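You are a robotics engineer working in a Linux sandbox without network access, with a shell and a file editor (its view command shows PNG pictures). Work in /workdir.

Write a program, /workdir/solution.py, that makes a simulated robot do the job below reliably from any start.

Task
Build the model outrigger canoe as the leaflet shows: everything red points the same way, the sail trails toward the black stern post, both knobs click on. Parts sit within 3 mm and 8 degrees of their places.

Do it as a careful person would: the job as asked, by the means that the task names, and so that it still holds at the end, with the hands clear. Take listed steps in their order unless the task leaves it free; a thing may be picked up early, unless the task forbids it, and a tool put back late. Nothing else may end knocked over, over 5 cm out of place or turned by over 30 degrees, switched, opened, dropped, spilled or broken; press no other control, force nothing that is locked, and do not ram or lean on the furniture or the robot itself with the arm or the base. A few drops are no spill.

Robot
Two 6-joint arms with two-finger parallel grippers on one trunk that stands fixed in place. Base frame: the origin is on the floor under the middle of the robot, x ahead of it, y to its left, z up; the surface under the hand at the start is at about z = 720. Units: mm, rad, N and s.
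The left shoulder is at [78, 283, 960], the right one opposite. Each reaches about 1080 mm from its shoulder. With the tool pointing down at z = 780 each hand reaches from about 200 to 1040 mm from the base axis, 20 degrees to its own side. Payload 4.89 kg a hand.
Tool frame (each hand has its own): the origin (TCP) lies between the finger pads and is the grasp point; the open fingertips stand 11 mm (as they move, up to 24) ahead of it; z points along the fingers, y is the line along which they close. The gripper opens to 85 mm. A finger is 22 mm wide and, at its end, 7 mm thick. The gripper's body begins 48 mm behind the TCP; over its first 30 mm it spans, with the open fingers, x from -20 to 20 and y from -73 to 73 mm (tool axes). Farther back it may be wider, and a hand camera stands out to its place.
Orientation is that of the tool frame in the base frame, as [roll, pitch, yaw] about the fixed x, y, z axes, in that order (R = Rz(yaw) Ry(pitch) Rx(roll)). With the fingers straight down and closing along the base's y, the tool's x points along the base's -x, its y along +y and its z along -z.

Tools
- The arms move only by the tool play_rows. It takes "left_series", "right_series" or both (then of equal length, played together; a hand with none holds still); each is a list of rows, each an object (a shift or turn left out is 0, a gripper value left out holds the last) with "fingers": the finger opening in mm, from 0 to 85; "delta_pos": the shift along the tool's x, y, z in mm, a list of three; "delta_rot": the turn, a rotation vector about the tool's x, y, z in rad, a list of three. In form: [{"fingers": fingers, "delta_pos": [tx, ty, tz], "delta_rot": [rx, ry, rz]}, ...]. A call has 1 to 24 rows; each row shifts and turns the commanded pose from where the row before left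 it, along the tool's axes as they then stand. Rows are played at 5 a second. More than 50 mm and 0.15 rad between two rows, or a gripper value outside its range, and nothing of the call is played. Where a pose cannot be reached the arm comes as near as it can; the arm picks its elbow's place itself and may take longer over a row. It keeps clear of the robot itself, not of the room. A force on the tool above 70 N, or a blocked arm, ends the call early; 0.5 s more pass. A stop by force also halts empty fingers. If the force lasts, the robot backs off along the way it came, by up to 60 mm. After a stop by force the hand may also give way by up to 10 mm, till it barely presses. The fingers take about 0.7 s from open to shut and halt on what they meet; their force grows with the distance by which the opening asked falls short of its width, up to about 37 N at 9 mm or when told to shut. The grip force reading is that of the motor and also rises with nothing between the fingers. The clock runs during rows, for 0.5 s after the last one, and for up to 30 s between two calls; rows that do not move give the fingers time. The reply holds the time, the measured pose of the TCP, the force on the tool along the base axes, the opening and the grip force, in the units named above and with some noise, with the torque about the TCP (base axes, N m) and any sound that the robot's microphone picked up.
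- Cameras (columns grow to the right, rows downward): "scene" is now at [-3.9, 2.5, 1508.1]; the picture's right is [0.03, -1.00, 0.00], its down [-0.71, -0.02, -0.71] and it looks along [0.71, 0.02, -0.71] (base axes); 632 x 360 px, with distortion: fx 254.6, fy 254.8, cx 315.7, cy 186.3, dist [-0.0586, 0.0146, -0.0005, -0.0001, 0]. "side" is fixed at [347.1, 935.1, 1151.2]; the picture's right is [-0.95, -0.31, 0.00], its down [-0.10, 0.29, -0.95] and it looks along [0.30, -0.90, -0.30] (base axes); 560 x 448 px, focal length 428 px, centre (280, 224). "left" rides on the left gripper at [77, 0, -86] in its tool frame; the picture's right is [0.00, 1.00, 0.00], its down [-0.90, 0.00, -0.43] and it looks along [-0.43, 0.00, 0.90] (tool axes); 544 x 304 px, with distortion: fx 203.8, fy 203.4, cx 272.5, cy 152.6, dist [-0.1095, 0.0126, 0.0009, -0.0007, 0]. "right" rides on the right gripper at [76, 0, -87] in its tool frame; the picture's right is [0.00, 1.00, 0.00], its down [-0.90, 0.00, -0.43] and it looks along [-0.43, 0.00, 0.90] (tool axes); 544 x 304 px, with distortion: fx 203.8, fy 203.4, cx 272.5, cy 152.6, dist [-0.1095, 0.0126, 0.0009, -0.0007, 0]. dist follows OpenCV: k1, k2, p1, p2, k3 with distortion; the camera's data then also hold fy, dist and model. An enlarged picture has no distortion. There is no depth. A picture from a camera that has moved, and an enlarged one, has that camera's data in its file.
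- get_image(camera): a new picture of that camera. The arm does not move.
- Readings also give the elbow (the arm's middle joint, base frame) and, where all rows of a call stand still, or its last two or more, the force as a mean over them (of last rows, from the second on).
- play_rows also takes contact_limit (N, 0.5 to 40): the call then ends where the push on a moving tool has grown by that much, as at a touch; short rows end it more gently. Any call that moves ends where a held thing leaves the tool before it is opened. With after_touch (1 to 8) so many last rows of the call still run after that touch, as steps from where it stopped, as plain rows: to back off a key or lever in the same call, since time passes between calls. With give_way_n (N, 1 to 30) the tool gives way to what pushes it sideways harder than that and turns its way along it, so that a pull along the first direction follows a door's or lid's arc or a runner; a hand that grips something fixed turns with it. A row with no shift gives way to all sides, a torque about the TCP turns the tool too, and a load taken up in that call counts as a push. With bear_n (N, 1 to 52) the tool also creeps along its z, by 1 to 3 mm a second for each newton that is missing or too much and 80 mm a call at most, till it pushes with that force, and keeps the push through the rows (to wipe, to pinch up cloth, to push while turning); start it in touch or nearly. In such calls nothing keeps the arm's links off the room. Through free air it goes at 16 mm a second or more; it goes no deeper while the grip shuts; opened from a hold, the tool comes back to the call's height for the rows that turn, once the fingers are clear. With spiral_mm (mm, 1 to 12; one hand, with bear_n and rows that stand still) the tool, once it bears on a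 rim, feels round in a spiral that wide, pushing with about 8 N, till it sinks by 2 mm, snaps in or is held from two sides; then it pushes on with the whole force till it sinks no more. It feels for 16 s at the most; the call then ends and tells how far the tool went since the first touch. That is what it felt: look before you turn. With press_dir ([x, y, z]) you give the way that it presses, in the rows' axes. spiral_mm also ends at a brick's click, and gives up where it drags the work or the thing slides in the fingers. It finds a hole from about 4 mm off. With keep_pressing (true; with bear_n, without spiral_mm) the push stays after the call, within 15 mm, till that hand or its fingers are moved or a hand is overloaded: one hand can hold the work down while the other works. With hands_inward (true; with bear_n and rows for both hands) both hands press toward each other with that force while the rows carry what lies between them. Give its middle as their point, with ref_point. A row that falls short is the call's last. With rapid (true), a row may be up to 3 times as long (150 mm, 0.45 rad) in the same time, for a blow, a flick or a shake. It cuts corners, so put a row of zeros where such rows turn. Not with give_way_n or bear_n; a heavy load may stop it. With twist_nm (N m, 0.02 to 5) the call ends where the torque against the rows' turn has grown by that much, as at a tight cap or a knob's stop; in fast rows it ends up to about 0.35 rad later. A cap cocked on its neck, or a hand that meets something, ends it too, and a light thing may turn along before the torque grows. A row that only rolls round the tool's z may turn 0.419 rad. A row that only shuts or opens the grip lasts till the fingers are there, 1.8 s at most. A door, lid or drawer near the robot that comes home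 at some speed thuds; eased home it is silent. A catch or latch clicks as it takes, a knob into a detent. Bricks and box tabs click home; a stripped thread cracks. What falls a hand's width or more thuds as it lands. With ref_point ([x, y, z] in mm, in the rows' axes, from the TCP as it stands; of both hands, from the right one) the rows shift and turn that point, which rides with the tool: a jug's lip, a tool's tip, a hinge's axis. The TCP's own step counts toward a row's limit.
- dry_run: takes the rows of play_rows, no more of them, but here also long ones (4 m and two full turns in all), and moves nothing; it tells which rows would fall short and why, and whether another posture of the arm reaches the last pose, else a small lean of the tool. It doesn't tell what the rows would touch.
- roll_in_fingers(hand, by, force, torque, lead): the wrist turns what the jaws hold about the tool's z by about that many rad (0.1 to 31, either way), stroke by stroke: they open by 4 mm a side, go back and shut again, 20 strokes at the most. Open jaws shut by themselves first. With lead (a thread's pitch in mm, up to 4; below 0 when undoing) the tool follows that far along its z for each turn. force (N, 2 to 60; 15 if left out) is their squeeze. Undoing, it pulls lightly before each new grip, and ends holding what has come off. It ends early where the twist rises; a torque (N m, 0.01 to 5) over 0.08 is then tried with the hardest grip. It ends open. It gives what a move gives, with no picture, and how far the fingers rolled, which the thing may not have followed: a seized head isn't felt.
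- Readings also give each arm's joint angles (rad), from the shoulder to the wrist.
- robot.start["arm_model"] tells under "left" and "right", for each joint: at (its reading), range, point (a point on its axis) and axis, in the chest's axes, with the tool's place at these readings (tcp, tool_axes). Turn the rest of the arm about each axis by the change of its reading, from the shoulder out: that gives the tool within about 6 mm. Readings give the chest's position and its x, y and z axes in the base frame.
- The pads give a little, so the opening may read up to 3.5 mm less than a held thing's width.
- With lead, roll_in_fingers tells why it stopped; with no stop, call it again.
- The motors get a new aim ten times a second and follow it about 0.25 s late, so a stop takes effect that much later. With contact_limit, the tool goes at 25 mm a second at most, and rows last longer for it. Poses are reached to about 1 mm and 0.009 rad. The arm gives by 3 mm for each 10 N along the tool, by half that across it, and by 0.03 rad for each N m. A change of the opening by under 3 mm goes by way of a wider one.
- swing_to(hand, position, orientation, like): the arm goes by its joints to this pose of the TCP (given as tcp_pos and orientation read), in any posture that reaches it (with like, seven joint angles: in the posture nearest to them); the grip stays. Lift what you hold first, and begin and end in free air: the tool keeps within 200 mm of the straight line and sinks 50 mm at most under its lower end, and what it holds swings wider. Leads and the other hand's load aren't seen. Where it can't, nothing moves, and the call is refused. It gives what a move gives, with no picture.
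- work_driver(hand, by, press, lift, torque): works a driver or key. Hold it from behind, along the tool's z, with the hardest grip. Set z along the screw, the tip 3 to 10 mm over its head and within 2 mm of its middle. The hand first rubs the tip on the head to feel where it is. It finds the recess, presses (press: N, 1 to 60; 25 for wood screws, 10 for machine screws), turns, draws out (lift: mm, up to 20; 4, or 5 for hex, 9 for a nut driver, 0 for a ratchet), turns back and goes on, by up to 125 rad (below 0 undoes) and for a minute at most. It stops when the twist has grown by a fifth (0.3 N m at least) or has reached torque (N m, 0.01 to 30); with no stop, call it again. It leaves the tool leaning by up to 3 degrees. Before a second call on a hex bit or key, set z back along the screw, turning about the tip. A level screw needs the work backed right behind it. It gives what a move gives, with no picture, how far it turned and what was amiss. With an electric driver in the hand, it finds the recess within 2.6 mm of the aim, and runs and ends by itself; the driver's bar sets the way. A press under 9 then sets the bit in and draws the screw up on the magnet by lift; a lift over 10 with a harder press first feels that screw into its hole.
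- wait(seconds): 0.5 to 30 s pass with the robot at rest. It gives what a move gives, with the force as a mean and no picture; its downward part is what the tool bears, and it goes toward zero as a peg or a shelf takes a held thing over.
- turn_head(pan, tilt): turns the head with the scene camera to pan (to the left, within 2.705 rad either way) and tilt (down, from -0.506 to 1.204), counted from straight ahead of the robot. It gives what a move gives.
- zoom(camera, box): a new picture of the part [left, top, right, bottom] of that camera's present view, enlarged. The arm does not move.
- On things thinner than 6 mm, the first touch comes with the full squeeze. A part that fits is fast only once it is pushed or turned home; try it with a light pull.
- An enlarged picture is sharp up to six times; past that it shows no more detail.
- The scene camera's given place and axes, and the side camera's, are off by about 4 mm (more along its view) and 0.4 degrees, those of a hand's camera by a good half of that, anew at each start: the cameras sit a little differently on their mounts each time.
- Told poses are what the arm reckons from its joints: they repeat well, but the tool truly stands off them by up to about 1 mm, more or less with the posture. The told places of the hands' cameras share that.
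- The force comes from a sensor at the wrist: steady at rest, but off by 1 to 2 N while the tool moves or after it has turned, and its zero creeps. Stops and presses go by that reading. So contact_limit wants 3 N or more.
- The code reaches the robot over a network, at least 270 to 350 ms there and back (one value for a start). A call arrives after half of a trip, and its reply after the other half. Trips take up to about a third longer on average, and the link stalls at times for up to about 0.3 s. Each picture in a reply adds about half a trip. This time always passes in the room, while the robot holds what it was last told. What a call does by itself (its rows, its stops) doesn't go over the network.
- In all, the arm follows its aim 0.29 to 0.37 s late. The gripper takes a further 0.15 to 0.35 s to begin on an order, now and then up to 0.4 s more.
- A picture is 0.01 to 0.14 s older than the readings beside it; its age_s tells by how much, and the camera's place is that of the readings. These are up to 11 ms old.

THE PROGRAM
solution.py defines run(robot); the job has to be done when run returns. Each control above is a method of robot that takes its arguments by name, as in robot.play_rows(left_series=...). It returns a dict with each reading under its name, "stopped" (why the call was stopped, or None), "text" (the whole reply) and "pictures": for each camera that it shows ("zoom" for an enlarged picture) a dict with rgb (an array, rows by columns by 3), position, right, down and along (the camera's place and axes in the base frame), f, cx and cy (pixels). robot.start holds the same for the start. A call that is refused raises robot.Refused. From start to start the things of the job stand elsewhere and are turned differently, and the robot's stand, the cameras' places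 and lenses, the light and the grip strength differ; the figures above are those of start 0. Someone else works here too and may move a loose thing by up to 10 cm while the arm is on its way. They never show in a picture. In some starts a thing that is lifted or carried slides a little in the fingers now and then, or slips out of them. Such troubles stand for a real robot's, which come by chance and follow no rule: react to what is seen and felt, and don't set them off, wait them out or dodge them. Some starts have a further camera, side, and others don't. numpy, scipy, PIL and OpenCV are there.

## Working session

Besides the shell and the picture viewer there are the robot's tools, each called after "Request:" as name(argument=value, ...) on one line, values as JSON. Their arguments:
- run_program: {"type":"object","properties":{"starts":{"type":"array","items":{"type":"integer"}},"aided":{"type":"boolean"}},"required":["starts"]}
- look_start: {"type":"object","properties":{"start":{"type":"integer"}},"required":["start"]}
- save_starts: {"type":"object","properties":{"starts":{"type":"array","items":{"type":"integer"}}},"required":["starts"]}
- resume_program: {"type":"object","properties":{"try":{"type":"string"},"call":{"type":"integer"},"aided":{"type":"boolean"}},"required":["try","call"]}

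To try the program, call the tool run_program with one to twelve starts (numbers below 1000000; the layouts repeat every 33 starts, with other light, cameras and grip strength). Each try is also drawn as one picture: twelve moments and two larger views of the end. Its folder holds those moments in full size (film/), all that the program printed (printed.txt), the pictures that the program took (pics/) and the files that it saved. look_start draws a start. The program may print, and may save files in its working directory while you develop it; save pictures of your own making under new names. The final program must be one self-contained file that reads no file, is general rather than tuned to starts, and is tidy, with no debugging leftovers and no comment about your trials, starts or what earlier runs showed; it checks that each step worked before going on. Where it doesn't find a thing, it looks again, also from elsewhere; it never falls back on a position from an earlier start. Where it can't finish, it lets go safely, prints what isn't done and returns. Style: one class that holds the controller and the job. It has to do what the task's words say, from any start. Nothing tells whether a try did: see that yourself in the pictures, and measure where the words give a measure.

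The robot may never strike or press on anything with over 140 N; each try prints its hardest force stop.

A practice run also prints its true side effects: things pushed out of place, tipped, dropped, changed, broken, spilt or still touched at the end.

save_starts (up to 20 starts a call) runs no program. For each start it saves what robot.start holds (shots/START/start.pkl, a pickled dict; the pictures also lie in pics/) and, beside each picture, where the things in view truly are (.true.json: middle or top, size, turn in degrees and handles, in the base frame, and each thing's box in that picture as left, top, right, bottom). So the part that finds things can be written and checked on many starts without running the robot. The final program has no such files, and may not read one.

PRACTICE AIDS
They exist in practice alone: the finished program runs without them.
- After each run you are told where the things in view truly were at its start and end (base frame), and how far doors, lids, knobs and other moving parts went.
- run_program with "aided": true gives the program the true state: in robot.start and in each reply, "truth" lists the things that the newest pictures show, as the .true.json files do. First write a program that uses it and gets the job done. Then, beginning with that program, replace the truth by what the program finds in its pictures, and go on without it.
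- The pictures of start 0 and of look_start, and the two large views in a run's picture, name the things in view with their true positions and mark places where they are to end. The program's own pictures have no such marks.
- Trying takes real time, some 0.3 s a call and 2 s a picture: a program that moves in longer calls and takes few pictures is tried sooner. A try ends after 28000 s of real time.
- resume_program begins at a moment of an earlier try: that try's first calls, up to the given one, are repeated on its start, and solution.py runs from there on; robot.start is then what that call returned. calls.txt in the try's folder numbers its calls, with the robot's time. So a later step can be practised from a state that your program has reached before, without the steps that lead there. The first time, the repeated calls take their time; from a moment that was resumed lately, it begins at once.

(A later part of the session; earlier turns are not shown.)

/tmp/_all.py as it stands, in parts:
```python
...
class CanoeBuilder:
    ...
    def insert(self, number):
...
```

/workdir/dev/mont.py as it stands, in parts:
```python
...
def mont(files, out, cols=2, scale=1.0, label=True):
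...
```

```bash
cd /workdir && cat src/00_head.py | tail -n +301; cat src/10_robot.py
```

```text
             for aslant in np.tan(np.radians((0, -30, 30, -60, 60)))]
            + [(unit(Y + X * aslant), 6.6, (0, 0, z), (2, 10), 2.5 + z / 100 + abs(aslant))
               for z, aslant in ((70, 0), (135, 0), (199, 0), (199, -0.45), (199, 0.45))]
            + [(X, 18, (0, 0, 6), (7, 10), 1)]))}
# Stands for a part where grips are to be judged just as they are given.
LONE = SimpleNamespace(kind=SimpleNamespace(same=np.eye(4)[None]))

STEPS = [("float", (20, FLOAT_Y, CHOCK)),
         *[("strut", (x, FLOAT_Y, DECK - 11)) for x in (BOOM_X, -BOOM_X)],
         *[("boom", (x, FLOAT_Y / 2, DECK + 5)) for x in (-BOOM_X, BOOM_X)],
         *[("knob", (x, 0, DECK + 10)) for x in (-BOOM_X, BOOM_X)],
         ("seat", (SEAT_X, 0, DECK + 4.5)),
         ("prow board", (SLOT_X, 0, DECK)), ("stern post", (-SLOT_X, 0, DECK)),
         ("mast", (MAST_X, 0, MAST_FOOT)), ("sail", (MAST_X, 0, SAIL_FOOT))]
# For each step, the earlier steps whose parts carry its own.
CARRIERS = {1: [0], 2: [0], 3: [0, 2], 4: [0, 1], 5: [0, 2, 3], 6: [0, 1, 4], 11: [10]}
SNAP = 5.3      # how far a knob stands proud until it clicks on
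# Once let go, the sail leans aft as far as the play of its socket and of the mast allows.
SAG = frame((-2.6, 0, 0), Y * -0.087)


def step_of(name):
    return [kind for kind, _ in STEPS].index(name)


# ---------------------------------------------------------------- the arms

UPPER_ARM, FOREARM, WRIST_ASIDE, WRIST_AHEAD, TOOL_LENGTH = 425, 392, 134, 100, 242
JOINT_LOW = np.array([-1.5, -0.35, 0.2, 0.6, 0.3, -2.98])
JOINT_HIGH = np.array([1.3, 1.85, 2.7, 4.6, 2.84, 2.98])
JOINT_COST = np.array([2.2, 2.2, 1.5, 1, 1, 0.8])
ROOMY = 14      # a gap that counts as wide
BACK_OFF = 40   # how far a hand stands back from a grip, along its fingers
LIFT = 45       # how far a part is lifted before it is carried
HOVER = 30      # how far above its pegs or hole it arrives
SURE = 0.5      # the belief above which a sighting counts as sure
SQUEEZE = 14    # how much narrower than a part the fingers are told to shut
TRIES = 6       # how often a step is begun before it is given up
DETOUR = 7      # how awkward it is to change grips, or to turn a part by gripping it


def arm_root(hand):
    return np.array([60.0, 420 * SIDE[hand], 960])


def arm_frames(hand, joints):
    """The tool poses for rows of joint angles, and balls (centres, radii) around the links."""
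    side = SIDE[hand]
    pan, lift, elbow, pitch, lean, roll = np.atleast_2d(joints).T[:, :, None]
    out = X * np.cos(pan) - Y * side * np.sin(pan)
    across = np.cross(Z, out)
    root = arm_root(hand) + 0 * out
    bend = root + UPPER_ARM * (out * np.sin(lift) + Z * np.cos(lift))
    cuff = bend + FOREARM * (out * np.sin(lift + elbow) + Z * np.cos(lift + elbow))
    ahead = out * np.cos(lift + elbow - pitch) - Z * np.sin(lift + elbow - pitch)
    aside = -side * across * WRIST_ASIDE
    wrist = cuff + aside + WRIST_AHEAD * ahead
    z = np.cross(across, ahead) * np.sin(lean) - side * across * np.cos(lean)
    x = side * np.cross(z, ahead) * np.sin(roll) - ahead * np.cos(roll)
    tools = np.tile(np.eye(4), (len(z), 1, 1))
    tools[:, :3] = np.stack([x, np.cross(z, x), z, wrist + TOOL_LENGTH * z], 2)
    links = [(root + aside, bend + aside, 6, 80), (bend + aside, bend, 3, 80), (bend, cuff, 10, 60),
             (cuff - 0.15 * aside, cuff + aside, 5, 56), (cuff + aside - 20 * ahead, wrist, 4, 55),
             (wrist - 20 * z, wrist + 85 * z, 4, 53)]
    centres = np.concatenate([np.linspace(a, b, count, axis=1) for a, b, count, _ in links], 1)
    return tools, centres, np.concatenate([[radius] * count for _, _, count, radius in links])


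def joints_for(hand, tools):
    """The elbow-up joint angles for tool poses, and whether they lie within the joints' range."""
    side, tools = SIDE[hand], np.reshape(tools, (-1, 4, 4))
    x, z = tools[:, :3, 0], tools[:, :3, 2]
    wrist = tools[:, :3, 3] - TOOL_LENGTH * z - arm_root(hand)
    heading = np.arctan2(wrist[:, 1], wrist[:, 0]) + side * np.arcsin(
        WRIST_ASIDE / np.maximum(norm(wrist[:, :2], axis=1), WRIST_ASIDE))
    out = np.c_[np.cos(heading), np.sin(heading), 0 * heading]
    across = np.cross(Z, out)
    ahead = unit(np.cross(z, across))
    cuff = wrist - WRIST_AHEAD * ahead
    far, high = (cuff * out).sum(1), cuff[:, 2]
    elbow = np.arccos(np.clip((far ** 2 + high ** 2 - UPPER_ARM ** 2 - FOREARM ** 2)
                              / (2 * UPPER_ARM * FOREARM), -1, 1))
    lift = np.arctan2(far, high) - np.arctan2(FOREARM * np.sin(elbow), UPPER_ARM + FOREARM * np.cos(elbow))
    joints = np.c_[-side * heading, lift, elbow,
                   lift + elbow + np.arctan2(ahead[:, 2], (ahead * out).sum(1)),
                   np.arccos(np.clip(-side * (z * across).sum(1), -1, 1)),
                   np.arctan2(side * (x * np.cross(z, ahead)).sum(1), -(x * ahead).sum(1))]
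    return joints, ((joints > JOINT_LOW) & (joints < JOINT_HIGH)).all(1)


@lru_cache(maxsize=None)
def hand_balls(width):
    """Balls (x, y, z, radius) around the gripper and its camera, with a margin, in the tool frame."""
    tip, half = fingertip(width), width / 2
    finger = [(x, half + y, tip - 0.5, 1.5) for x in (-10.5, 10.5) for y in (0.5, 6.3)]
    finger += [(x, half + 3.4, tip - back, 4.6) for x in (-7.6, 0, 7.6) for back in (3.6, 10, 17, 24, 32)]
    finger += [(0, half + 8, tip - back, 9) for back in (23, 33)]
    finger += [(x, half + y, tip - back, 12) for x in (-6, 6) for y, back in ((11, 45), (24, 51))]
    finger += [(x, (half + 21) / 2, (tip - 122) / 2, 13) for x in (-12, 12)]
    finger += [(0, half / 2 + 41, tip - 68, 16), (0, 58, -64 - half / 2, 17)]
    body = [(0, y, -68, 25) for y in (-18, 0, 18)]
    body += [(0, 0, -105, 47), (0, 0, -135, 49), (-45, 0, -100, 28), (55, 0, -112, 15), (82, 0, -98, 27)]
    return np.r_[finger, np.array(finger) * (1, -1, 1, 1), body]


@lru_cache(maxsize=None)
def part_balls(name):
    """Balls (x, y, z, radius) that cover a part."""
    balls = []
    for piece in SHAPES[name]:
        counts = np.ceil((piece.high - piece.low) / 15).astype(int)
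        cell = (piece.high - piece.low) / counts
        centres = piece.low + (np.array(list(np.ndindex(*counts))) + 0.5) * cell
        outside = (centres @ piece.planes[:, :3].T + piece.planes[:, 3]).max(1)
        balls += [(*centre, norm(cell) / 2) for centre in centres[outside < norm(cell) / 2]]
    return np.array(balls)


@lru_cache(maxsize=None)
def marks_of(name):
    """Points just under a part's surface, counted from its middle, and their colours."""
    random, shape = np.random.default_rng(0), SHAPES[name]
    points, colours = [], []
    for piece in shape:
        if piece.colour != BLACK or shape[0].colour == BLACK:
            inner = random.dirichlet(np.full(len(piece.points), 1.5 / len(piece.points)), 200) @ piece.points
            points += list(inner - np.clip(inner - piece.points.mean(0), -0.8, 0.8))
            colours += [piece.colour] * len(inner)
    points, chosen = np.array(points), [len(points) - 1]
    while len(chosen) < 48:
        chosen.append(cdist(points, points[chosen]).min(1).argmax())
    return points[chosen] - middle_of(shape), np.array(colours)[chosen]


def carried(tools, balls):
    """Where tool-frame balls are at each of these tool poses."""
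    return balls[:, :3] @ tools[:, :3, :3].transpose(0, 2, 1) + tools[:, None, :3, 3]


def gap_to_bodies(centres, radii, bodies, gaps):
    """Narrows each gap to the distance between its set of balls and the (shape, pose) bodies."""
    gaps, count = np.minimum(gaps, ROOMY), centres.shape[1]
    live = np.flatnonzero(gaps > -ROOMY)
    points, radii, owner = centres[live].reshape(-1, 3), np.tile(radii, len(live)), np.repeat(live, count)
    for shape, pose in bodies:
        corners, near = apply(pose, corners_of(shape)), np.arange(len(points))
        for axis in (2, 1, 0):
            low, high = corners[:, axis].min(), corners[:, axis].max()
            near = near[abs(points[near, axis] - (low + high) / 2) < (high - low) / 2 + radii[near] + ROOMY]
        if not len(near):
            continue
        local = apply(inv(pose), points[near])
        for piece in shape:
            rough = norm(local - np.clip(local, piece.low, piece.high), axis=1)
            close = np.flatnonzero(rough - radii[near] < gaps[owner[near]])
            exact = (local[close] @ piece.planes[:, :3].T + piece.planes[:, 3]).max(1)
            np.minimum.at(gaps, owner[near[close]], np.maximum(rough[close], exact) - radii[near[close]])
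    return gaps


def gap_to_balls(centres, radii, others, other_radii):
    gaps = (cdist(centres.reshape(-1, 3), others) - other_radii).min(1)
    return (gaps.reshape(centres.shape[:2]) - radii).min(1)


def headings(kind, pose, count):
    """Turns about the vertical in which to try a part; one will do for an upright round one."""
    return np.arange(1 if len(kind.same) > 2 and abs(pose[2, 2]) > 0.9 else count) * 2 * np.pi / count


def clears(name, grips, widths):
    """Whether the open hand can move in to each of these grips without touching the part."""
    free = np.ones(len(grips), bool)
    for width, back in product(set(widths), (0, 12, 25)):
        rows, balls = widths == width, hand_balls(opening_for(width))
        free[rows] &= gap_to_bodies(carried(grips[rows] @ frame(-Z * back), balls), balls[:, 3],
                                    [(SHAPES[name], np.eye(4))], np.ones(rows.sum())) > 0
    return free


def cheapest(costs, widths):
    """The indices of up to forty cheap grips, with the different widths taking turns."""
    ranks = ((costs < costs[:, None]) & (widths == widths[:, None])).sum(1)
    return np.argsort(costs + ranks / 4)[:40]


def opening_for(width):
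    return min(float(width) + 10, 85.0)


@lru_cache(maxsize=None)
def grips_of(name):
    """Ways to grip a part: tool poses in its frame, widths, demerits, and which are square-on.

    For each direction of approach, the pads are placed to cover the most of the faces while
    they keep above one or two of the surfaces that the part may lie or be mounted on.
    """
    kind, grips = KINDS[name], {}
    floors = np.array([rest[2] for rest in kind.rests] + [(0, 0, 1, -kind.floor)])
    shifts = np.array(list(product(np.arange(-12, 12.1, 1.5), np.arange(-6, 14.1, 0.5))))
    for number, (axis, width, middle, (half_a, half_b), demerit) in enumerate(kind.holds):
        a, b = (np.cross(Y, axis), Y) if axis[2] else (np.cross(Z, axis), Z)
        face = np.array([u * half_a * a + v * half_b * b for u, v in product(np.linspace(-1, 1, 9), repeat=2)])
        options = []
        for degrees in range(0, 360, 10):
            ahead = a * np.sin(np.radians(degrees)) - b * np.cos(np.radians(degrees))
            aside = np.cross(axis, ahead)
            behind = shifts[:, 1:] - face @ ahead
            inside = np.clip(np.minimum(11 - abs(face @ aside - shifts[:, :1]), behind) / 2 + 0.5, 0, 1)
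            cover = (inside * np.clip((22 - behind) / 4, -1, 1)).mean(1) - shifts ** 2 @ (0.003, 0.0002)
            tips = middle + shifts[:, :1] * aside + shifts[:, 1:] * ahead
            sweep = 11 * abs(floors[:, :3] @ aside) + (opening_for(width) / 2 + 7) * abs(floors[:, :3] @ axis)
            above = (tips @ floors[:, :3].T + floors[:, 3] - sweep > 1.7) & (floors[:, :3] @ ahead < -0.1)
            above = np.c_[above, np.full(len(tips), degrees % 90 == 0)]
            for i, j in combinations_with_replacement(range(above.shape[1]), 2):
                allowed = cover * (above[:, i] & above[:, j])
                options.append((allowed.max(), degrees, allowed.argmax(), tips[allowed.argmax()], ahead))
        for (cover, degrees, index, tip, ahead), flip in product(options, (1, -1)):
            if cover > 0.14:
                pose = axes_frame(tip - fingertip(width) * ahead, flip * axis, ahead)
                grips[number, degrees, index, flip] = (
                    pose, width, demerit + 4 * (1 - cover) ** 2, degrees % 30 == 0)
    poses, widths, demerits, plain = map(np.array, zip(*grips.values()))
    free = clears(name, poses, widths)
    return SimpleNamespace(poses=poses[free], widths=widths[free], demerits=demerits[free], plain=plain[free])


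class CanoeBuilder:
    """Controls the robot and does the job. A step that goes wrong raises RuntimeError."""

    def __init__(self, robot):
        self.robot, self.state = robot, robot.start
        self.random = np.random.default_rng(0)
        self.lenses = dict(robot.start["pictures"])
        self.aim = {hand: self.tool(hand) for hand in SIDE}
        self.mount = {hand: inv(self.tool(hand)) @ self.told_pose(self.lenses[hand]) for hand in SIDE}
        self.trim = np.eye(4)   # how the head's camera stands off its told place
        self.table = 720.0
        self.heard = ""
        self.fixtures = {}      # name: pose
        self.loose = []         # sightings of the parts that lie about
        self.trail = []         # where a part was taken hold of or lost during the present try
        self.upset = {}         # name of a kind that had a mishap: where a part may have fallen
        self.built = {}         # number of the step: part
        self.held = None        # hand, kind, grip (the tool's pose in the part's frame), width

    # ------------------------------------------------------------ moving

    def tool(self, hand):
        turn = Rotation.from_euler("xyz", self.state[hand + "_orientation"])
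        return frame(self.state[hand + "_tcp_pos"], turn.as_rotvec())

    def joints(self, hand):
        return np.delete(self.state[hand + "_joint angles"], 2)

    def opening(self, hand):
        return float(self.state[hand + "_grip_width"])

    def play(self, hand, rows, **options):
        """Plays rows; False if the robot stopped them."""
        for first in range(0, len(rows), 24):
            self.state = self.robot.play_rows(**{hand + "_series": rows[first:first + 24]}, **options)
            self.heard += str(self.state.get("heard", ""))
            if self.state["stopped"]:
                self.aim[hand] = self.tool(hand)
                return False
        return True

    def follow(self, hand, poses, **options):
        rows = []
        for pose in poses:
            step = inv(self.aim[hand]) @ pose
            rows.append({"delta_pos": step[:3, 3].tolist(), "delta_rot": turn_of(step).tolist()})
            self.aim[hand] = pose
        return self.play(hand, rows, **options)

    def line(self, start, goal, stride):
        step = inv(start) @ goal
        count = int(max(norm(step[:3, 3]) / stride, norm(turn_of(step)) / 0.14)) + 1
        return [start @ frame(step[:3, 3] * share, turn_of(step) * share)
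                for share in np.arange(1, count + 1) / count]

    def move(self, hand, poses):
        """Moves through free air, comes to rest, and corrects the aim by where the hand then stands.

        The arm rounds its poses, so only a part of a small miss is put down to the aim.
        """
        if not self.follow(hand, poses + poses[-1:]):
            raise RuntimeError(f"the {hand} hand was {self.state['stopped']}")
        goal, tool = poses[-1], self.tool(hand)
        shift, turn = (tool - goal)[:3, 3], turn_of(tool @ inv(goal))
        self.aim[hand] = frame(turn=turn - 0.75 * np.clip(turn, -0.006, 0.006)) @ goal
        self.aim[hand][:3, 3] = tool[:3, 3] - 0.7 * np.clip(shift, -0.6, 0.6)
        if norm(shift) > 6 or norm(turn) > 0.05:
            raise RuntimeError(f"the {hand} hand fell short")

    def glide(self, hand, goal, stride=15):
        self.move(hand, self.line(self.aim[hand], goal, stride))

    def feel(self, hand, goal, stride, limit):
        """Moves straight until something pushes back; tells whether it did."""
        way = unit(goal[:3, 3] - self.aim[hand][:3, 3])
        if self.follow(hand, self.line(self.aim[hand], goal, stride), contact_limit=limit):
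            return False
        if "row's line" in self.state["stopped"]:
            self.aim[hand] = frame(way * (way @ (self.tool(hand) - goal)[:3, 3])) @ goal
        return True

    def set_fingers(self, hand, width):
        self.play(hand, [{"fingers": float(width)}, {}])

    def bodies(self, without=None):
        parts = [part for part in (*self.loose, *self.built.values()) if part is not without]
        return ([(FIXTURES[name], pose) for name, pose in self.fixtures.items() if name != without]
                + [(part.kind.shape, part.pose) for part in parts])

    def keep_out(self):
        return [(KEEP_OUT[name], pose) for name, pose in self.fixtures.items() if name in KEEP_OUT]

    def arm_balls(self, hand, joints, balls):
        tools, centres, radii = arm_frames(hand, joints)
        return np.concatenate([centres, carried(tools, balls)], 1), np.r_[radii, balls[:, 3]]

    def load_balls(self, hand):
        """Balls around the gripper as it is now and around what it holds."""
        balls = hand_balls(round(self.opening(hand)))
        if self.held and self.held.hand == hand:
            load = part_balls(self.held.kind.name)
            return np.r_[balls, np.c_[apply(inv(self.held.grip), load[:, :3]), load[:, 3]]]
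        return balls

    def room(self, hand, joints, balls, without=None):
        """The gap between the arm, in each of these postures, and the things on the table."""
        centres, radii = self.arm_balls(hand, joints, balls)
        over_table = (centres[..., 2] - radii).min(1) - self.table - 36
        return gap_to_bodies(centres, radii, self.bodies(without) + self.keep_out(), over_table)

    def find_path(self, hand, goal):
        """Postures that lead from the present one to the goal without touching anything."""
        start, balls = joints_for(hand, self.aim[hand])[0][0], self.load_balls(hand)
        other, other_radii = self.arm_balls(OTHER[hand], self.joints(OTHER[hand]), self.load_balls(OTHER[hand]))

        def gaps(joints):
            apart = gap_to_balls(*self.arm_balls(hand, joints, balls), other[0], other_radii)
            return np.minimum(self.room(hand, joints, balls), apart - 10)

        ends = np.array([start, goal])
        end_gaps = gaps(ends)

        def free(joints):
            away = cdist(joints * JOINT_COST, ends * JOINT_COST)
            return gaps(joints) > np.minimum((end_gaps + 30 * away).min(1), ROOMY) - 1.5

        def between(a, b):
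            return np.linspace(a, b, int(norm((b - a) * JOINT_COST) / 0.04) + 2)

        if free(between(start, goal)).all():
            return ends
        for scatter, count in ((0.25, 40), (0.5, 80), (0.9, 120)):
            share = np.clip(self.random.uniform(-0.6, 1.6, (count, 1)), 0, 1)
            nodes = start + share * (goal - start) + (
                self.random.normal(size=(count, 6)) * self.random.uniform(0, scatter, (count, 1)) / JOINT_COST)
            nodes[:, 1] -= self.random.uniform(0, 0.2 + scatter / 2, count)
            nodes = np.clip(nodes, JOINT_LOW, JOINT_HIGH)
            nodes = np.r_[ends, nodes[free(nodes)]]
            lengths, cleared = cdist(nodes * JOINT_COST, nodes * JOINT_COST) + 0.1, set()
            for _ in range(150):
                previous = dijkstra(lengths, indices=1, return_predecessors=True)[1]
                path = [0]
                while previous[path[-1]] >= 0:
                    path.append(previous[path[-1]])
                if len(path) == 1:
                    break
                for a, b in zip(path, path[1:]):
                    if (a, b) not in cleared and not free(between(nodes[a], nodes[b])).all():
                        lengths[a, b] = lengths[b, a] = np.inf
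                        break
                    cleared.add((a, b))
                else:
                    return nodes[path]
        raise RuntimeError(f"no free way for the {hand} arm")

    def travel(self, hand, goal):
        """Takes the hand to a pose by a free way and lets it come to rest."""
        joints, reachable = joints_for(hand, goal)
        if not reachable[0]:
            raise RuntimeError(f"the {hand} arm does not reach")
        path, poses = self.find_path(hand, joints[0]), [self.aim[hand]]
        for a, b in zip(path, path[1:]):
            fine = np.linspace(0, 1, 60)
            tools = arm_frames(hand, a + fine[:, None] * (b - a))[0]
            turns = Rotation.from_matrix(tools[:, :3, :3])
            effort = np.r_[0, np.cumsum(np.maximum(norm(np.diff(tools[:, :3, 3], axis=0), axis=1) / 44,
                                                   (turns[:-1].inv() * turns[1:]).magnitude() / 0.135))]
            pace = np.r_[0.4, np.ones(int(effort[-1] + 0.2)), 0.4]
            shares = np.interp(np.cumsum(pace) / pace.sum() * effort[-1], effort, fine)
            for pose in arm_frames(hand, a + shares[:, None] * (b - a))[0]:
                poses += self.line(poses[-1], pose, 49)
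        self.move(hand, poses[1:])

    def park(self, hand):
        """Takes the hand out to its side, clear of the work and of the head's view."""
        side = SIDE[hand]
        rest = axes_frame((500, 600 * side, self.table + 270), (-0.4 * side, 1, 0), -Z)
        if norm(self.aim[hand][:3, 3] - rest[:3, 3]) > 20:
            joints = joints_for(hand, rest)[0]
            joints[0, 5] = np.clip(self.joints(hand)[5], -2, 2)
            self.travel(hand, arm_frames(hand, joints)[0][0])
```

```bash
cd /workdir && wc -l runs/022_start31/calls.txt && awk 'NR%40==1' runs/022_start31/calls.txt | cut -c1-150; ls runs/022_start31/pics | wc -l; ls runs/022_start31/pics | head -8
```

```text
1368 runs/022_start31/calls.txt
1 2.5 s play_rows
41 126.3 s play_rows
81 245.4 s zoom
121 359.3 s play_rows
161 440.3 s zoom
201 545.3 s zoom
241 635.1 s play_rows
281 724.4 s play_rows
321 807.1 s play_rows
361 877.9 s play_rows
401 962.1 s get_image
441 1071.5 s play_rows
481 1210.8 s zoom
521 1349.8 s play_rows
561 1509.3 s play_rows
601 1616.0 s zoom
641 1732.0 s zoom
681 1857.1 s zoom
721 1997.7 s zoom
761 2128.7 s zoom
801 2250.3 s play_rows
841 2400.8 s play_rows
881 2520.7 s zoom
921 2656.0 s play_rows
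961 2814.5 s zoom
1001 2932.0 s play_rows
1041 3048.6 s play_rows
1081 3209.6 s play_rows
1121 3342.3 s zoom
1161 3462.8 s zoom
1201 3591.9 s zoom
1241 3756.6 s play_rows
1281 3881.5 s zoom
1321 4024.6 s zoom
1361 4158.6 s play_rows
1264
000_left.json
000_left.png
000_right.json
000_right.png
000_scene.json
000_scene.png
000_side.json
000_side.png
```

```bash
cd /workdir && sed -n 335,560p runs/022_start31/calls.txt | awk '{printf "%s:%s:%s  ", $1,$2,substr($4,1,4)} NR%8==0{print ""}'; echo; ls runs/022_start31/pics | grep png | sed -n 95,220p | tr '\n' ' '; cat runs/022_start31/pics/120_*.json | head -30
```

```text
335:838.7:play  336:839.0:zoom  337:840.9:play  338:843.7:play  339:845.6:play  340:847.6:play  341:849.2:play  342:852.4:play  
343:854.2:play  344:854.5:zoom  345:855.2:zoom  346:857.6:play  347:859.7:play  348:860.1:zoom  349:860.8:zoom  350:862.9:play  
351:864.5:play  352:866.7:play  353:867.0:zoom  354:867.7:zoom  355:869.8:play  356:871.1:play  357:873.4:play  358:873.8:zoom  
359:874.4:zoom  360:876.5:play  361:877.9:play  362:880.0:play  363:880.4:zoom  364:881.1:zoom  365:883.3:play  366:884.7:play  
367:886.8:play  368:887.2:zoom  369:887.8:zoom  370:890.0:play  371:891.4:play  372:896.6:play  373:897.0:zoom  374:897.7:zoom  
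375:901.5:play  376:903.1:play  377:908.9:play  378:910.7:play  379:912.1:play  380:912.4:zoom  381:913.1:zoom  382:917.9:play  
383:919.5:play  384:924.8:play  385:925.1:zoom  386:925.9:zoom  387:929.6:play  388:931.1:play  389:936.0:play  390:936.3:zoom  
391:937.1:zoom  392:939.6:play  393:941.9:play  394:942.3:zoom  395:946.9:play  396:947.2:zoom  397:951.0:play  398:951.4:zoom  
399:960.4:play  400:961.8:turn  401:962.1:get_  402:962.6:zoom  403:965.2:zoom  404:967.1:zoom  405:969.4:zoom  406:970.3:zoom  
407:971.8:zoom  408:973.2:zoom  409:975.1:turn  410:975.4:get_  411:975.9:zoom  412:978.4:zoom  413:980.2:zoom  414:982.3:zoom  
415:983.2:zoom  416:984.5:zoom  417:985.9:zoom  418:990.7:play  419:991.0:zoom  420:995.2:play  421:995.5:zoom  422:1001.2:play  
423:1001.5:zoom  424:1012.3:play  425:1012.7:zoom  426:1016.5:play  427:1016.8:zoom  428:1022.4:play  429:1022.7:zoom  430:1035.1:play  
431:1035.5:zoom  432:1038.8:play  433:1039.1:zoom  434:1043.7:play  435:1044.0:zoom  436:1058.1:play  437:1058.5:zoom  438:1065.4:play  
439:1067.8:play  440:1068.1:zoom  441:1071.5:play  442:1071.8:zoom  443:1090.8:play  444:1093.8:play  445:1096.8:play  446:1099.4:play  
447:1103.6:play  448:1106.0:play  449:1110.8:play  450:1112.1:turn  451:1112.5:get_  452:1113.0:zoom  453:1115.4:zoom  454:1117.0:zoom  
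455:1119.2:zoom  456:1120.3:zoom  457:1121.4:zoom  458:1122.8:zoom  459:1127.7:play  460:1128.1:zoom  461:1131.5:play  462:1131.8:zoom  
463:1136.3:play  464:1136.7:zoom  465:1150.0:play  466:1150.4:zoom  467:1153.7:play  468:1154.1:zoom  469:1158.7:play  470:1159.0:zoom  
471:1187.4:play  472:1190.5:play  473:1193.5:play  474:1195.5:play  475:1199.7:play  476:1202.1:play  477:1206.5:play  478:1207.9:turn  
479:1208.3:get_  480:1208.8:zoom  481:1210.8:zoom  482:1212.7:zoom  483:1215.0:zoom  484:1216.0:zoom  485:1217.5:zoom  486:1218.9:zoom  
487:1224.0:play  488:1224.4:zoom  489:1227.7:play  490:1228.1:zoom  491:1232.5:play  492:1232.9:zoom  493:1245.2:play  494:1245.6:zoom  
495:1248.8:play  496:1249.1:zoom  497:1254.1:play  498:1254.5:zoom  499:1286.0:play  500:1289.6:play  501:1292.8:play  502:1295.5:play  
503:1299.7:play  504:1302.1:play  505:1306.7:play  506:1308.0:turn  507:1308.4:get_  508:1309.0:zoom  509:1311.5:zoom  510:1313.7:zoom  
511:1316.3:zoom  512:1317.5:zoom  513:1318.8:zoom  514:1320.7:zoom  515:1326.4:play  516:1326.8:zoom  517:1330.6:play  518:1331.0:zoom  
519:1335.8:play  520:1336.2:zoom  521:1349.8:play  522:1350.2:zoom  523:1353.6:play  524:1353.9:zoom  525:1358.7:play  526:1359.1:zoom  
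527:1390.6:play  528:1393.8:play  529:1396.8:play  530:1399.2:play  531:1403.3:play  532:1405.7:play  533:1410.5:play  534:1411.8:turn  
535:1412.2:get_  536:1412.7:zoom  537:1415.0:zoom  538:1417.0:zoom  539:1419.3:zoom  540:1420.4:zoom  541:1421.7:zoom  542:1423.4:zoom  
543:1428.6:play  544:1428.9:zoom  545:1431.9:play  546:1432.3:zoom  547:1436.7:play  548:1437.0:zoom  549:1451.0:play  550:1451.3:zoom  
551:1455.7:play  552:1456.1:zoom  553:1460.4:play  554:1460.8:zoom  555:1488.5:play  556:1492.5:play  557:1495.5:play  558:1498.0:play  
559:1502.2:play  560:1504.5:play  
1109_zoom.png 1118_scene.png 1119_zoom.png 111_zoom.png 1120_zoom.png 1121_zoom.png 1122_zoom.png 1123_zoom.png 1124_zoom.png 1125_zoom.png 1127_zoom.png 1129_zoom.png 1131_zoom.png 1133_zoom.png 1135_zoom.png 1137_zoom.png 113_zoom.png 1147_scene.png 1148_zoom.png 1149_zoom.png 1150_zoom.png 1151_zoom.png 1152_zoom.png 1153_zoom.png 1154_zoom.png 1157_zoom.png 1159_zoom.png 1161_zoom.png 1163_zoom.png 1165_zoom.png 1167_zoom.png 1177_scene.png 1178_zoom.png 1179_zoom.png 117_zoom.png 1180_zoom.png 1181_zoom.png 1182_zoom.png 1183_zoom.png 1184_zoom.png 1186_zoom.png 1188_zoom.png 1190_zoom.png 1192_zoom.png 1194_zoom.png 1196_zoom.png 119_zoom.png 1205_scene.png 1206_zoom.png 1207_zoom.png 1208_zoom.png 1209_zoom.png 1210_zoom.png 1211_zoom.png 1212_zoom.png 1214_scene.png 1215_zoom.png 1216_zoom.png 1217_zoom.png 1218_zoom.png 1219_zoom.png 1220_zoom.png 1221_zoom.png 1223_zoom.png 1225_zoom.png 1227_zoom.png 1229_zoom.png 1231_zoom.png 1233_zoom.png 1235_zoom.png 1238_zoom.png 123_zoom.png 1240_zoom.png 1249_scene.png 1250_zoom.png 1251_zoom.png 1252_zoom.png 1253_zoom.png 1254_zoom.png 1255_zoom.png 1256_zoom.png 1258_zoom.png 1260_zoom.png 1262_zoom.png 1264_zoom.png 1266_zoom.png 1268_zoom.png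 126_zoom.png 1278_scene.png 1279_zoom.png 1280_zoom.png 1281_zoom.png 1282_zoom.png 1283_zoom.png 1284_zoom.png 1285_zoom.png 1287_zoom.png 1289_zoom.png 1291_zoom.png 1293_zoom.png 1295_zoom.png 1297_zoom.png 129_zoom.png 1306_scene.png 1307_zoom.png 1308_zoom.png 1309_zoom.png 1310_zoom.png 1311_zoom.png 1312_zoom.png 1313_zoom.png 1315_zoom.png 1317_zoom.png 1319_zoom.png 1321_zoom.png 1323_zoom.png 1325_zoom.png 1334_scene.png 1335_zoom.png 1336_zoom.png 1337_zoom.png 1338_zoom.png 1339_zoom.png 133_zoom.png 1340_zoom.png 1341_zoom.png cat: 'runs/022_start31/pics/120_*.json': No such file or directory
```

```bash
cd /workdir && cat dev/off.py dev/dbg.py dev/t_job.py dev/t_slip.py dev/res.sh dev/lg.sh
```

```text
"offline helpers: load the fragments as class Builder"
import glob,pickle,sys,time,os
sys.path.insert(0,'/workdir/dev')
from mont import mont
_src=''.join(open(f).read() for f in sorted(glob.glob('/workdir/src/*.py')))
if 'class CanoeBuilder' not in _src: _src=open('/workdir/src/00_head.py').read()+'class CanoeBuilder:\n'+''.join(open(f).read() for f in sorted(glob.glob('/workdir/src/2*.py')))
open('/tmp/_all.py','w').write(_src); exec(compile(_src,'/tmp/_all.py','exec'))
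np.set_printoptions(suppress=True,precision=2,linewidth=200)
def bare():
    b=CanoeBuilder.__new__(CanoeBuilder); b.random=np.random.default_rng(0); return b
def told(p): return axes_frame(p['position'],np.array(p['down']),np.array(p['along']))
NAMES={'outrigger float':'float','boom knob':'knob','canoe seat':'seat'}
def true_pose(t):
    n=NAMES.get(t['name'],t['name']); sh={'canoe hull':HULL,'parts block':BLOCK,'leaflet':LEAFLET,'plug rack':RACK}.get(n) or SHAPES.get(n)
    if sh is None: return n,None,[]
    R=frame(t['centre'],Z*np.radians(t['yaw'])); m=frame(-middle_of(sh))
    if t['tilt']>60: return n,sh,[R@frame(turn=a*np.pi/2)@m for a in (X,-X,Y)]
    return n,sh,[R@frame(turn=Y*np.radians(t['tilt'])*(-1 if n=='sail' else 1))@m]
def draw(b,view,items,scale=2,crop=True,size=None,text=None):
    im=cv2.resize((view.level[:,:,::-1]**.8*255).astype(np.uint8),None,fx=scale,fy=scale,interpolation=cv2.INTER_CUBIC); A=[]
    for k,(sh,T) in enumerate(items):
        px=b.outline(view,sh,T,items[:k]+items[k+1:])[1]; px=np.rint((px+.5)*scale-.5).astype(int); A.append(px)
        im[px[:,1],px[:,0]]=(0,255,0) if k==0 else (255,128,0)
    if crop and len(A[0]):
        lo=np.maximum(A[0].min(0)-25,0); hi=A[0].max(0)+25; im=im[lo[1]:hi[1],lo[0]:hi[0]].copy()
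    if size:
        k=min(size[0]/im.shape[1],size[1]/im.shape[0])
        if abs(k-1)>.15 and scale==2: return draw(b,view,items,min(2*k,6)*1.001,crop,size,text)
        im=im[:size[1],:size[0]].copy()
    if text: cv2.putText(im,text,(2,12),0,.42,(0,0,0),3); cv2.putText(im,text,(2,12),0,.42,(0,255,255),1)
    return im

def unpack(p):
    if p is None: return None
    return SimpleNamespace(**{k:(KINDS[v] if k=='kind' else v) for k,v in p.items()})
def restore(w):
    b=bare()
    for k in ('state','aim','mount','trim','table','fixtures'): setattr(b,k,w[k])
    b.loose=[unpack(p) for p in w['loose']]; b.built={k:unpack(p) for k,p in w['built'].items()}; b.held=unpack(w['held'])
    b.lenses={c:{k:(np.zeros(v,np.uint8) if k=='rgb' else v) for k,v in l.items()} for c,l in w['lenses'].items()}
    for k,v in w.get('extra',{}).items(): setattr(b,k,v)
    return b
def load(run,n):
    "-> builder (as before that view was used), view, record"
    run=run if '/' in run else glob.glob(f'/workdir/runs/{run}')[0]
    d=pickle.load(open(f'{run}/v/{n:03d}.pkl','rb')); b=restore(d['world'])
    L=sorted(int(os.path.basename(f)[:-4]) for f in glob.glob(run+'/v/*.pkl'))
    pic=dict(d['pic'],rgb=cv2.imread(sorted(glob.glob(run+'/pics/*_zoom.png'),key=lambda f:int(os.path.basename(f).split('_')[0]))[-len(L):][L.index(n)])[:,:,::-1].copy())
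    v=b.make_view(pic,d['pose'],[])
    for hand in SIDE:
        if hand==d['camera'] or (b.held and b.held.hand==hand): v.blinds.append((finger_shape(b.opening(hand)),b.tool(hand)))
    return b,v,d
def views(run):
    run=glob.glob(f'/workdir/runs/{run}')[0]
    return [int(os.path.basename(f)[:-4]) for f in sorted(glob.glob(run+'/v/*.pkl'))]
def show(b,v,scale=1.5,text=None):
    im=cv2.resize((v.level[:,:,::-1]**.8*255).astype(np.uint8),None,fx=scale,fy=scale,interpolation=cv2.INTER_CUBIC)
    for p in [*b.loose,*b.built.values()]:
        px=b.outline(v,p.kind.shape,p.pose,[])[1]; px=np.rint((px+.5)*scale-.5).astype(int)
        if len(px):
            im[px[:,1],px[:,0]]=(0,255,0)
            if p in [q for q in b.loose if q is p]:
                for c,t in (((0,0,0),3),((0,255,255),1)): cv2.putText(im,'%s %.2f'%(p.kind.name[:5],p.belief),tuple(int(a) for a in px.min(0)-(5,3)),0,.36,c,t)
    for n,T in b.fixtures.items():
        px=b.outline(v,FIXTURES[n],T,[])[1]; px=np.rint((px+.5)*scale-.5).astype(int); im[px[:,1],px[:,0]]=(255,128,0)
    if text:
        for c,t in (((0,0,0),3),((255,255,255),1)): cv2.putText(im,text,(2,12),0,.42,c,t)
    return im
_load=load
def load(run,n):
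    "old runs: rebuild the rigid camera mount"
    b,v,d=_load(run,n)
    if isinstance(b.trim,dict):
        for m in views(run)[7:9]:
            if m<n:
                c,w,e=_load(run,m); h=e['camera']; b.mount=dict(b.mount); b.mount[h]=inv(c.tool(h))@c.told_pose(e['pic'])@b.trim[h]
        if d['camera'] in SIDE: v.pose=b.tool(d['camera'])@b.mount[d['camera']]
        b.trim=b.trim['scene']
        for k,p in b.built.items(): p.pose=b.place_of(k)
    return b,v,d
def dd(a,b_,R=None):
    R=(a if R is None else R)[:3,:3]
    return '%s %s°'%(np.round(R.T@(b_[:3,3]-a[:3,3]),1).tolist(),np.round(np.degrees(R.T@turn_of(b_@inv(a))),1).tolist())
def at_truth(kind,pose,d):
    c=apply(pose,middle_of(kind.shape))
    e=min([np.array(t['centre'])-c for t in d['truth'] if NAMES.get(t['name'],t['name'])==kind.name],key=norm)
    return frame(e)@pose
def rectify(b,v,P,xs,zs,y=0,k=6,gain=1,gamma=.5,shape=None,step=10):
    "picture laid on the plane y of pose P; x right, z up"
    gx,gz=np.meshgrid(np.arange(xs[0]*k,xs[1]*k)/k,np.arange(zs[1]*k,zs[0]*k,-1)/k)
    px=b.project(v,apply(P,np.stack([gx,0*gx+y,gz],2))).astype(np.float32)
    im=(np.clip(cv2.remap(v.level,px,None,cv2.INTER_CUBIC)*gain,0,1)[:,:,::-1]**gamma*255).astype(np.uint8).copy()
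    for x in range(int(np.ceil(xs[0]/step))*step,xs[1],step):
        im[::4,(x-xs[0])*k]=(0,255,255); cv2.putText(im,str(x),((x-xs[0])*k+1,10),0,.33,(0,255,255),1)
    for z in range(int(np.floor(zs[0]/step))*step+step,zs[1],step):
        im[(zs[1]-z)*k,::4]=(0,255,255); cv2.putText(im,str(z),(0,(zs[1]-z)*k-1),0,.33,(0,255,255),1)
    if shape:
        q=b.outline(v,shape,P,[])[1]; eye=apply(inv(P),v.pose[:3,3]); r=b.rays(v,q)@P[:3,:3]; p=eye+r*((y-eye[1])/r[:,1:2])
        for a in p: cv2.circle(im,(int((a[0]-xs[0])*k),int((zs[1]-a[2])*k)),0,(0,0,255))
    return im
# ================= debugging aids (development builds only)
import pickle, time, os, traceback
cv2.setNumThreads(1)
np.set_printoptions(suppress=True, precision=1, linewidth=200)
NAMES = {'outrigger float': 'float', 'boom knob': 'knob', 'canoe seat': 'seat', 'canoe hull': 'hull', 'parts block': 'block', 'plug rack': 'rack'}
LOG = None
def log(*a):
    global LOG
    LOG = LOG or open('log.txt', 'w')
    print(*a, file=LOG, flush=True)

class Proxy:
    def __init__(s, robot):
        s.r, s.start, s.Refused, s.n = robot, robot.start, robot.Refused, 0
        s.truth = robot.start.get('truth') or []; s.truth0 = s.truth; s.t = 0; s.pic = None
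    def __getattr__(s, name):
        def call(**kw):
            if s.t > 1900: raise KeyboardInterrupt
            r = getattr(s.r, name)(**kw); s.n += 1
            s.t = r.get('time_s', s.t)
            if r.get('pictures'):
                s.pic = list(r['pictures'].values())[0]
                s.truth = r.get('truth') or []
            if r.get('stopped') and 'as much as was asked' not in r['stopped']: log(f'  [{s.n}] stopped:', r['stopped'])
            for k in r:
                if 'sound' in k or 'heard' in k or 'went' in k or 'microphone' in k: log(f'  [{s.n}]', k, r[k])
            if 'reach' in r.get('text', ''): log(f'  [{s.n}] TEXT', r['text'][:300])
            with open('texts.txt', 'a') as f: print(f'--- {s.n} {name}', {k: v for k, v in kw.items() if 'series' not in k}, '\n' + r.get('text', ''), file=f)
            return r
        return call

class Debug(CanoeBuilder):
    def __init__(self, robot):
        super().__init__(Proxy(robot)); os.makedirs('v', exist_ok=True)
    def world(self):
        pack = lambda p: p and {k: (v.name if k == 'kind' else v) for k, v in vars(p).items()}
        return dict(state={k: v for k, v in self.state.items() if k != 'pictures'}, aim=dict(self.aim), mount=dict(self.mount), trim=self.trim, table=self.table, extra=dict(upset=dict(self.upset), trail=list(self.trail), heard=self.heard),
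                    fixtures=dict(self.fixtures), loose=[pack(p) for p in self.loose], built={k: pack(p) for k, p in self.built.items()}, held=pack(self.held),
                    lenses={c: {k: (v if k != 'rgb' else v.shape) for k, v in l.items()} for c, l in self.lenses.items()})
    def look(self, camera, *a):
        view = super().look(camera, *a)
        view.n = self.robot.n
        pic = {k: v for k, v in self.robot.pic.items() if k != 'rgb'}
        pickle.dump(dict(camera=camera, pic=pic, pose=view.pose, world=self.world(), truth=self.robot.truth, truth0=self.robot.truth0,
                         stack=[f.name for f in traceback.extract_stack()[-6:-1]]), open(f'v/{view.n:03d}.pkl', 'wb'))
        return view
    def error(self, name, shape, pose, truth):
        c = apply(pose, middle_of(shape))
        d = [c - t['centre'] for t in truth if NAMES.get(t['name'], t['name']) == name]
        return min(d, key=norm) if d else None
    def report(self, tag, truth=None):
        truth = truth or self.robot.truth0
        log(f'[{self.robot.n}] t={self.robot.t:.0f} cpu={time.process_time():.0f}', tag, 'missing', self.missing())
        for name, pose in self.fixtures.items():
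            log('   ', name, pose[:3, 3], np.degrees(turn_of(pose)), 'err', self.error(name, FIXTURES[name], pose, truth))
        for p in self.loose:
            log('   ', p.kind.name, apply(p.pose, middle_of(p.kind.shape)), 'up', p.pose[2, :3], 'b %.2f' % p.belief, 'err', self.error(p.kind.name, p.kind.shape, p.pose, truth))
    def at(self): return f'[{self.robot.n} t={self.robot.t:.0f} c={time.process_time():.0f}]'
    def diff(self, a, b, ref=None):
        "b relative to a: shift and turn in the hull's axes (or ref's)"
        R = (self.fixtures['hull'] if ref is None else ref)[:3, :3]
        return ('%s %s°' % ((np.round(R.T @ (b[:3, 3] - a[:3, 3]), 1) + 0).tolist(), (np.round(np.degrees(R.T @ turn_of(b @ inv(a))), 1) + 0).tolist())).replace(', ', ',')
    def force(self, hand): return np.round(self.fixtures['hull'][:3, :3].T @ self.state[hand + '_contact_force'], 1).tolist()
    def pick(self, route):
        p = route.part
        log(self.at(), 'PICK', p.kind.name, route.hand, 'cost %.1f' % route.cost, route.change and route.change.__name__, 'w', route.width, 'tilt %.0f' % np.degrees(np.arccos(min(1, -route.tool[2, 2]))),
            'at', apply(p.pose, middle_of(p.kind.shape)), 'b %.2f' % p.belief, 'err', self.error(p.kind.name, p.kind.shape, p.pose, self.robot.truth))
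        super().pick(route)
    def grasp(self, hand, kind, tool, grip, width):
        h = super().grasp(hand, kind, tool, grip, width)
        log(self.at(), '  grasped', hand, 'w', self.opening(hand), 'miss', self.diff(tool, self.tool(hand)), 'F', self.force(hand))
        return h
    def measure_grip(self, view):
        a = self.held_pose(); f = super().measure_grip(view); k = self.held.kind
        log(self.at(), ' hand', self.diff(a, self.held_pose(), self.tool(self.held.hand)), 's%.2f' % f.support, 'w', self.opening(self.held.hand), 'err0', self.error(k.name, k.shape, a, self.robot.truth), 'err', self.error(k.name, k.shape, self.held_pose(), self.robot.truth), self.tt(k.name, a), self.note)
        self.note = ''
        return f
    def tt(self, name, pose):
        T = [t for t in self.robot.truth if NAMES.get(t['name'], t['name']) == name]
        t = min(T, key=lambda t: norm(pose[:3, 3] - t['centre']), default=None)
        return t and 'yaw %d tilt %d' % (t['yaw'], t['tilt'])
    note = ''
    def measure_place(self, view, number):
        a = self.place_of(number); p = super().measure_place(view, number)
        self.note = '| hull %s s%.2f' % (self.diff(a, p).split(' ')[0], self.last.support)
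        return p
    def trace_peck(self, place): log('      off', self.diff(place, self.held_pose()), 'F', self.force(self.held.hand))
    def trace_verify(self, view, number, f, place):
        p = self.built[number]
        log(self.at(), '  VERIFY', self.is_home(view, f.pose, place), self.diff(place, f.pose), 'b %.2f seen %.2f' % (f.belief, f.seen), 'goal-truth', self.error(p.kind.name, p.kind.shape, p.pose, self.robot.truth), self.tt(p.kind.name, p.pose), self.note)
    def trace_trouble(self, t): log(self.at(), 'TROUBLE', t, [f.name for f in traceback.extract_tb(t.__traceback__)][1:])
    def inspect(self, point, *a):
        super().inspect(point, *a); log(self.at(), 'inspected', np.round(point), 'missing', self.missing())
    def checkpoint(self, n):
        pickle.dump(self.world(), open(f'v/at{self.robot.n}.w', 'wb')); log(self.at(), 'STEP', n, STEPS[n][0])
    def resume(self, path):
        w = pickle.load(open(path, 'rb'))
        unpack = lambda p: p and SimpleNamespace(**{k: (KINDS[v] if k == 'kind' else v) for k, v in p.items()})
        for k in ('aim', 'mount', 'trim', 'table', 'fixtures'): setattr(self, k, w[k])
        self.loose = [unpack(p) for p in w['loose']]; self.built = {k: unpack(p) for k, p in w['built'].items()}; self.held = unpack(w['held'])
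        self.lenses = {c: {k: (np.zeros(v, np.uint8) if k == 'rgb' else v) for k, v in l.items()} for c, l in w['lenses'].items()}
        self.state = w['state']; vars(self).update(w.get('extra', {}))
    def trace_fixture(self, name, fits): log('    fixture', name, ['%.2f' % f.support for f in fits])
    def trace_mast(self, f, foot): log('      mast', self.diff(foot @ frame(Z * 105), f.pose @ frame(Z * 105)), 's%.2f' % f.support, 'err', self.error('mast', SHAPES['mast'], f.pose, self.robot.truth), 'across s%.2f' % self.last.support)
    def trace_recognise(self, kind, results): self.results = sorted(results, key=lambda r: -r[0])
    def examine(self, kind, place, part=None):
        self.seen_truth = []; super().examine(kind, place, part); m, P = self.results[0]
        self.robot.truth = self.seen_truth
        log(self.at(), 'EXAMINED', kind.name, 'close' if part else 'wide', np.round(place), 'merits', ['%.2f' % r[0] for r in self.results[:1] + self.results[-1:]], 'at', apply(P, middle_of(kind.shape)), 'up', P[2, :3], 'flat' if self.settle(kind, P) is not P else '',
            'err', self.error(kind.name, kind.shape, P, self.seen_truth), self.tt(kind.name, P))
    seen_truth = []
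    def make_view(self, *a):
        self.seen_truth = self.seen_truth[-200:] + list(self.robot.truth); return super().make_view(*a)
TRIES = 5
class Job(Debug):
    def prepare(self):
        super().prepare(); self.report('prepared'); log('table', self.table)
    def attempt(self, n):
        self.checkpoint(n); return super().attempt(n)
    def look_round(self):
        super().look_round()
        if self.built or self.upset: self.report('looked round', self.robot.truth)
    def click_on(self, *a):
        log(self.at(), 'CLICK_ON'); super().click_on(*a)
    def lay_aside(self):
        log(self.at(), 'LAY_ASIDE'); super().lay_aside()
    def review(self):
        log(self.at(), 'REVIEW'); super().review(); log(self.at(), 'REVIEWED', sorted(self.built))
def run(robot):
    try: Job(robot).work()
    except KeyboardInterrupt: print('TIME CAP')
    except Exception:
        log(traceback.format_exc()); print('CRASHED')
class Job(Job):
    "lets some parts fall early on their way, as real slips do"
    armed = False
    def play(self, hand, rows, **options):
        if self.armed and self.held and hand == self.held.hand and any(f.name == 'travel' for f in traceback.extract_stack()):
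            self.armed = False
            k = min(int(self.dice.uniform(0.03, 0.8) * len(rows)), max(len(rows) - 5, 0))
            rows = rows + [{} for _ in range(k + 9 - len(rows))]
            rows[k]['fingers'] = min(self.held.width + 12, 85); rows[k + 4]['fingers'] = max(self.held.width - SQUEEZE, 0)
            log(self.at(), 'DROPPING', self.held.kind.name, 'row', k, 'of', len(rows))
        return super().play(hand, rows, **options)
    def pick(self, route):
        super().pick(route)
        if self.step in self.doomed: self.doomed.remove(self.step); self.armed = True
    def attempt(self, n):
        self.step = n; return super().attempt(n)
    def work(self):
        self.dice = np.random.default_rng(int(abs(self.tool('left')[0, 3]) * 1000) + int(self.lenses['scene']['rgb'].sum()))
        self.doomed = list(self.dice.choice(12, DROPS, replace=False, p=np.array(WEIGHTS) / sum(WEIGHTS))); super().work()
DROPS = 2
WEIGHTS = [1, .5, .5, .3, .3, .4, .4, 1.5, 1.5, 3, 2, 3]
#!/bin/bash
# res.sh RUN CALL LAST [RUN CALL LAST ...]: builds a program that goes on from the STEP checkpoint at that call
cd /workdir; echo "RESUME = []" > /tmp/res_args.py
while [ $# -gt 0 ]; do echo "RESUME.append(('/workdir/runs/$1/v/at$2.w', $3))" >> /tmp/res_args.py; grep "^\[$2 .*STEP" runs/$1/log.txt; grep "^ *$2[ :.]" runs/$1/calls.txt | cut -c1-80; shift 3; done
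python3 dev/build.py dev/dbg.py dev/t_job.py /tmp/res_args.py dev/t_res.py $EXTRA
#!/bin/bash
# lg.sh RUN STEP [maxlines]
awk -v s="STEP $2 " 'index($0,s){p=1} /Traceback/{exit} p' /workdir/runs/$1/log.txt | sed -e 's/ c=[0-9]*//' -e 's/  */ /g' -e 's/\[ /[/g' | head -${3:-30} | cut -c1-200
```

```bash
cd /workdir && cat dev/mont.py; python3 - <<'E'
import sys; sys.path.insert(0,'dev')
from mont import mont
import cv2,glob,os
ims=[]
fs=sorted(glob.glob('runs/022_start31/pics/*_zoom.png'),key=lambda f:int(os.path.basename(f).split('_')[0]))
ns=[int(os.path.basename(f).split('_')[0]) for f in fs]
print([n for n in ns if 330<n<402])
for n,f in zip(ns,fs):
    if 334<n<400:
        im=cv2.imread(f); im=cv2.resize(im,(380,215)); cv2.putText(im,str(n),(3,14),0,.5,(0,255,255),1); ims.append(im)
mont(ims,'/tmp/m.png',4)
E
```

```text
import sys, cv2, numpy as np
def mont(files, out, cols=2, scale=1.0, label=True):
    ims=[]
    for f in files:
        im=cv2.imread(f) if isinstance(f,str) else f
        if scale!=1: im=cv2.resize(im,None,fx=scale,fy=scale,interpolation=cv2.INTER_CUBIC if scale>1 else cv2.INTER_AREA)
        if label and isinstance(f,str):
            p=f.split('/')
            t=p[-3][:14]+'/'+p[-1][:-4] if len(p)>2 else f
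            cv2.putText(im,t,(3,12),0,0.4,(0,0,0),3); cv2.putText(im,t,(3,12),0,0.4,(0,255,255),1)
        ims.append(im)
    h=max(i.shape[0] for i in ims); w=max(i.shape[1] for i in ims)
    rows=(len(ims)+cols-1)//cols
    M=np.zeros((rows*h,cols*w,3),np.uint8)
    for k,i in enumerate(ims):
        M[k//cols*h:k//cols*h+i.shape[0],k%cols*w:k%cols*w+i.shape[1]]=i
    cv2.imwrite(out,M)
if __name__=="__main__":
    mont(sys.argv[4:],sys.argv[1],int(sys.argv[2]),float(sys.argv[3]))
[334, 337, 341, 345, 347, 355, 358, 362, 365, 373, 377, 380, 384, 392, 393, 396, 397, 401]
```

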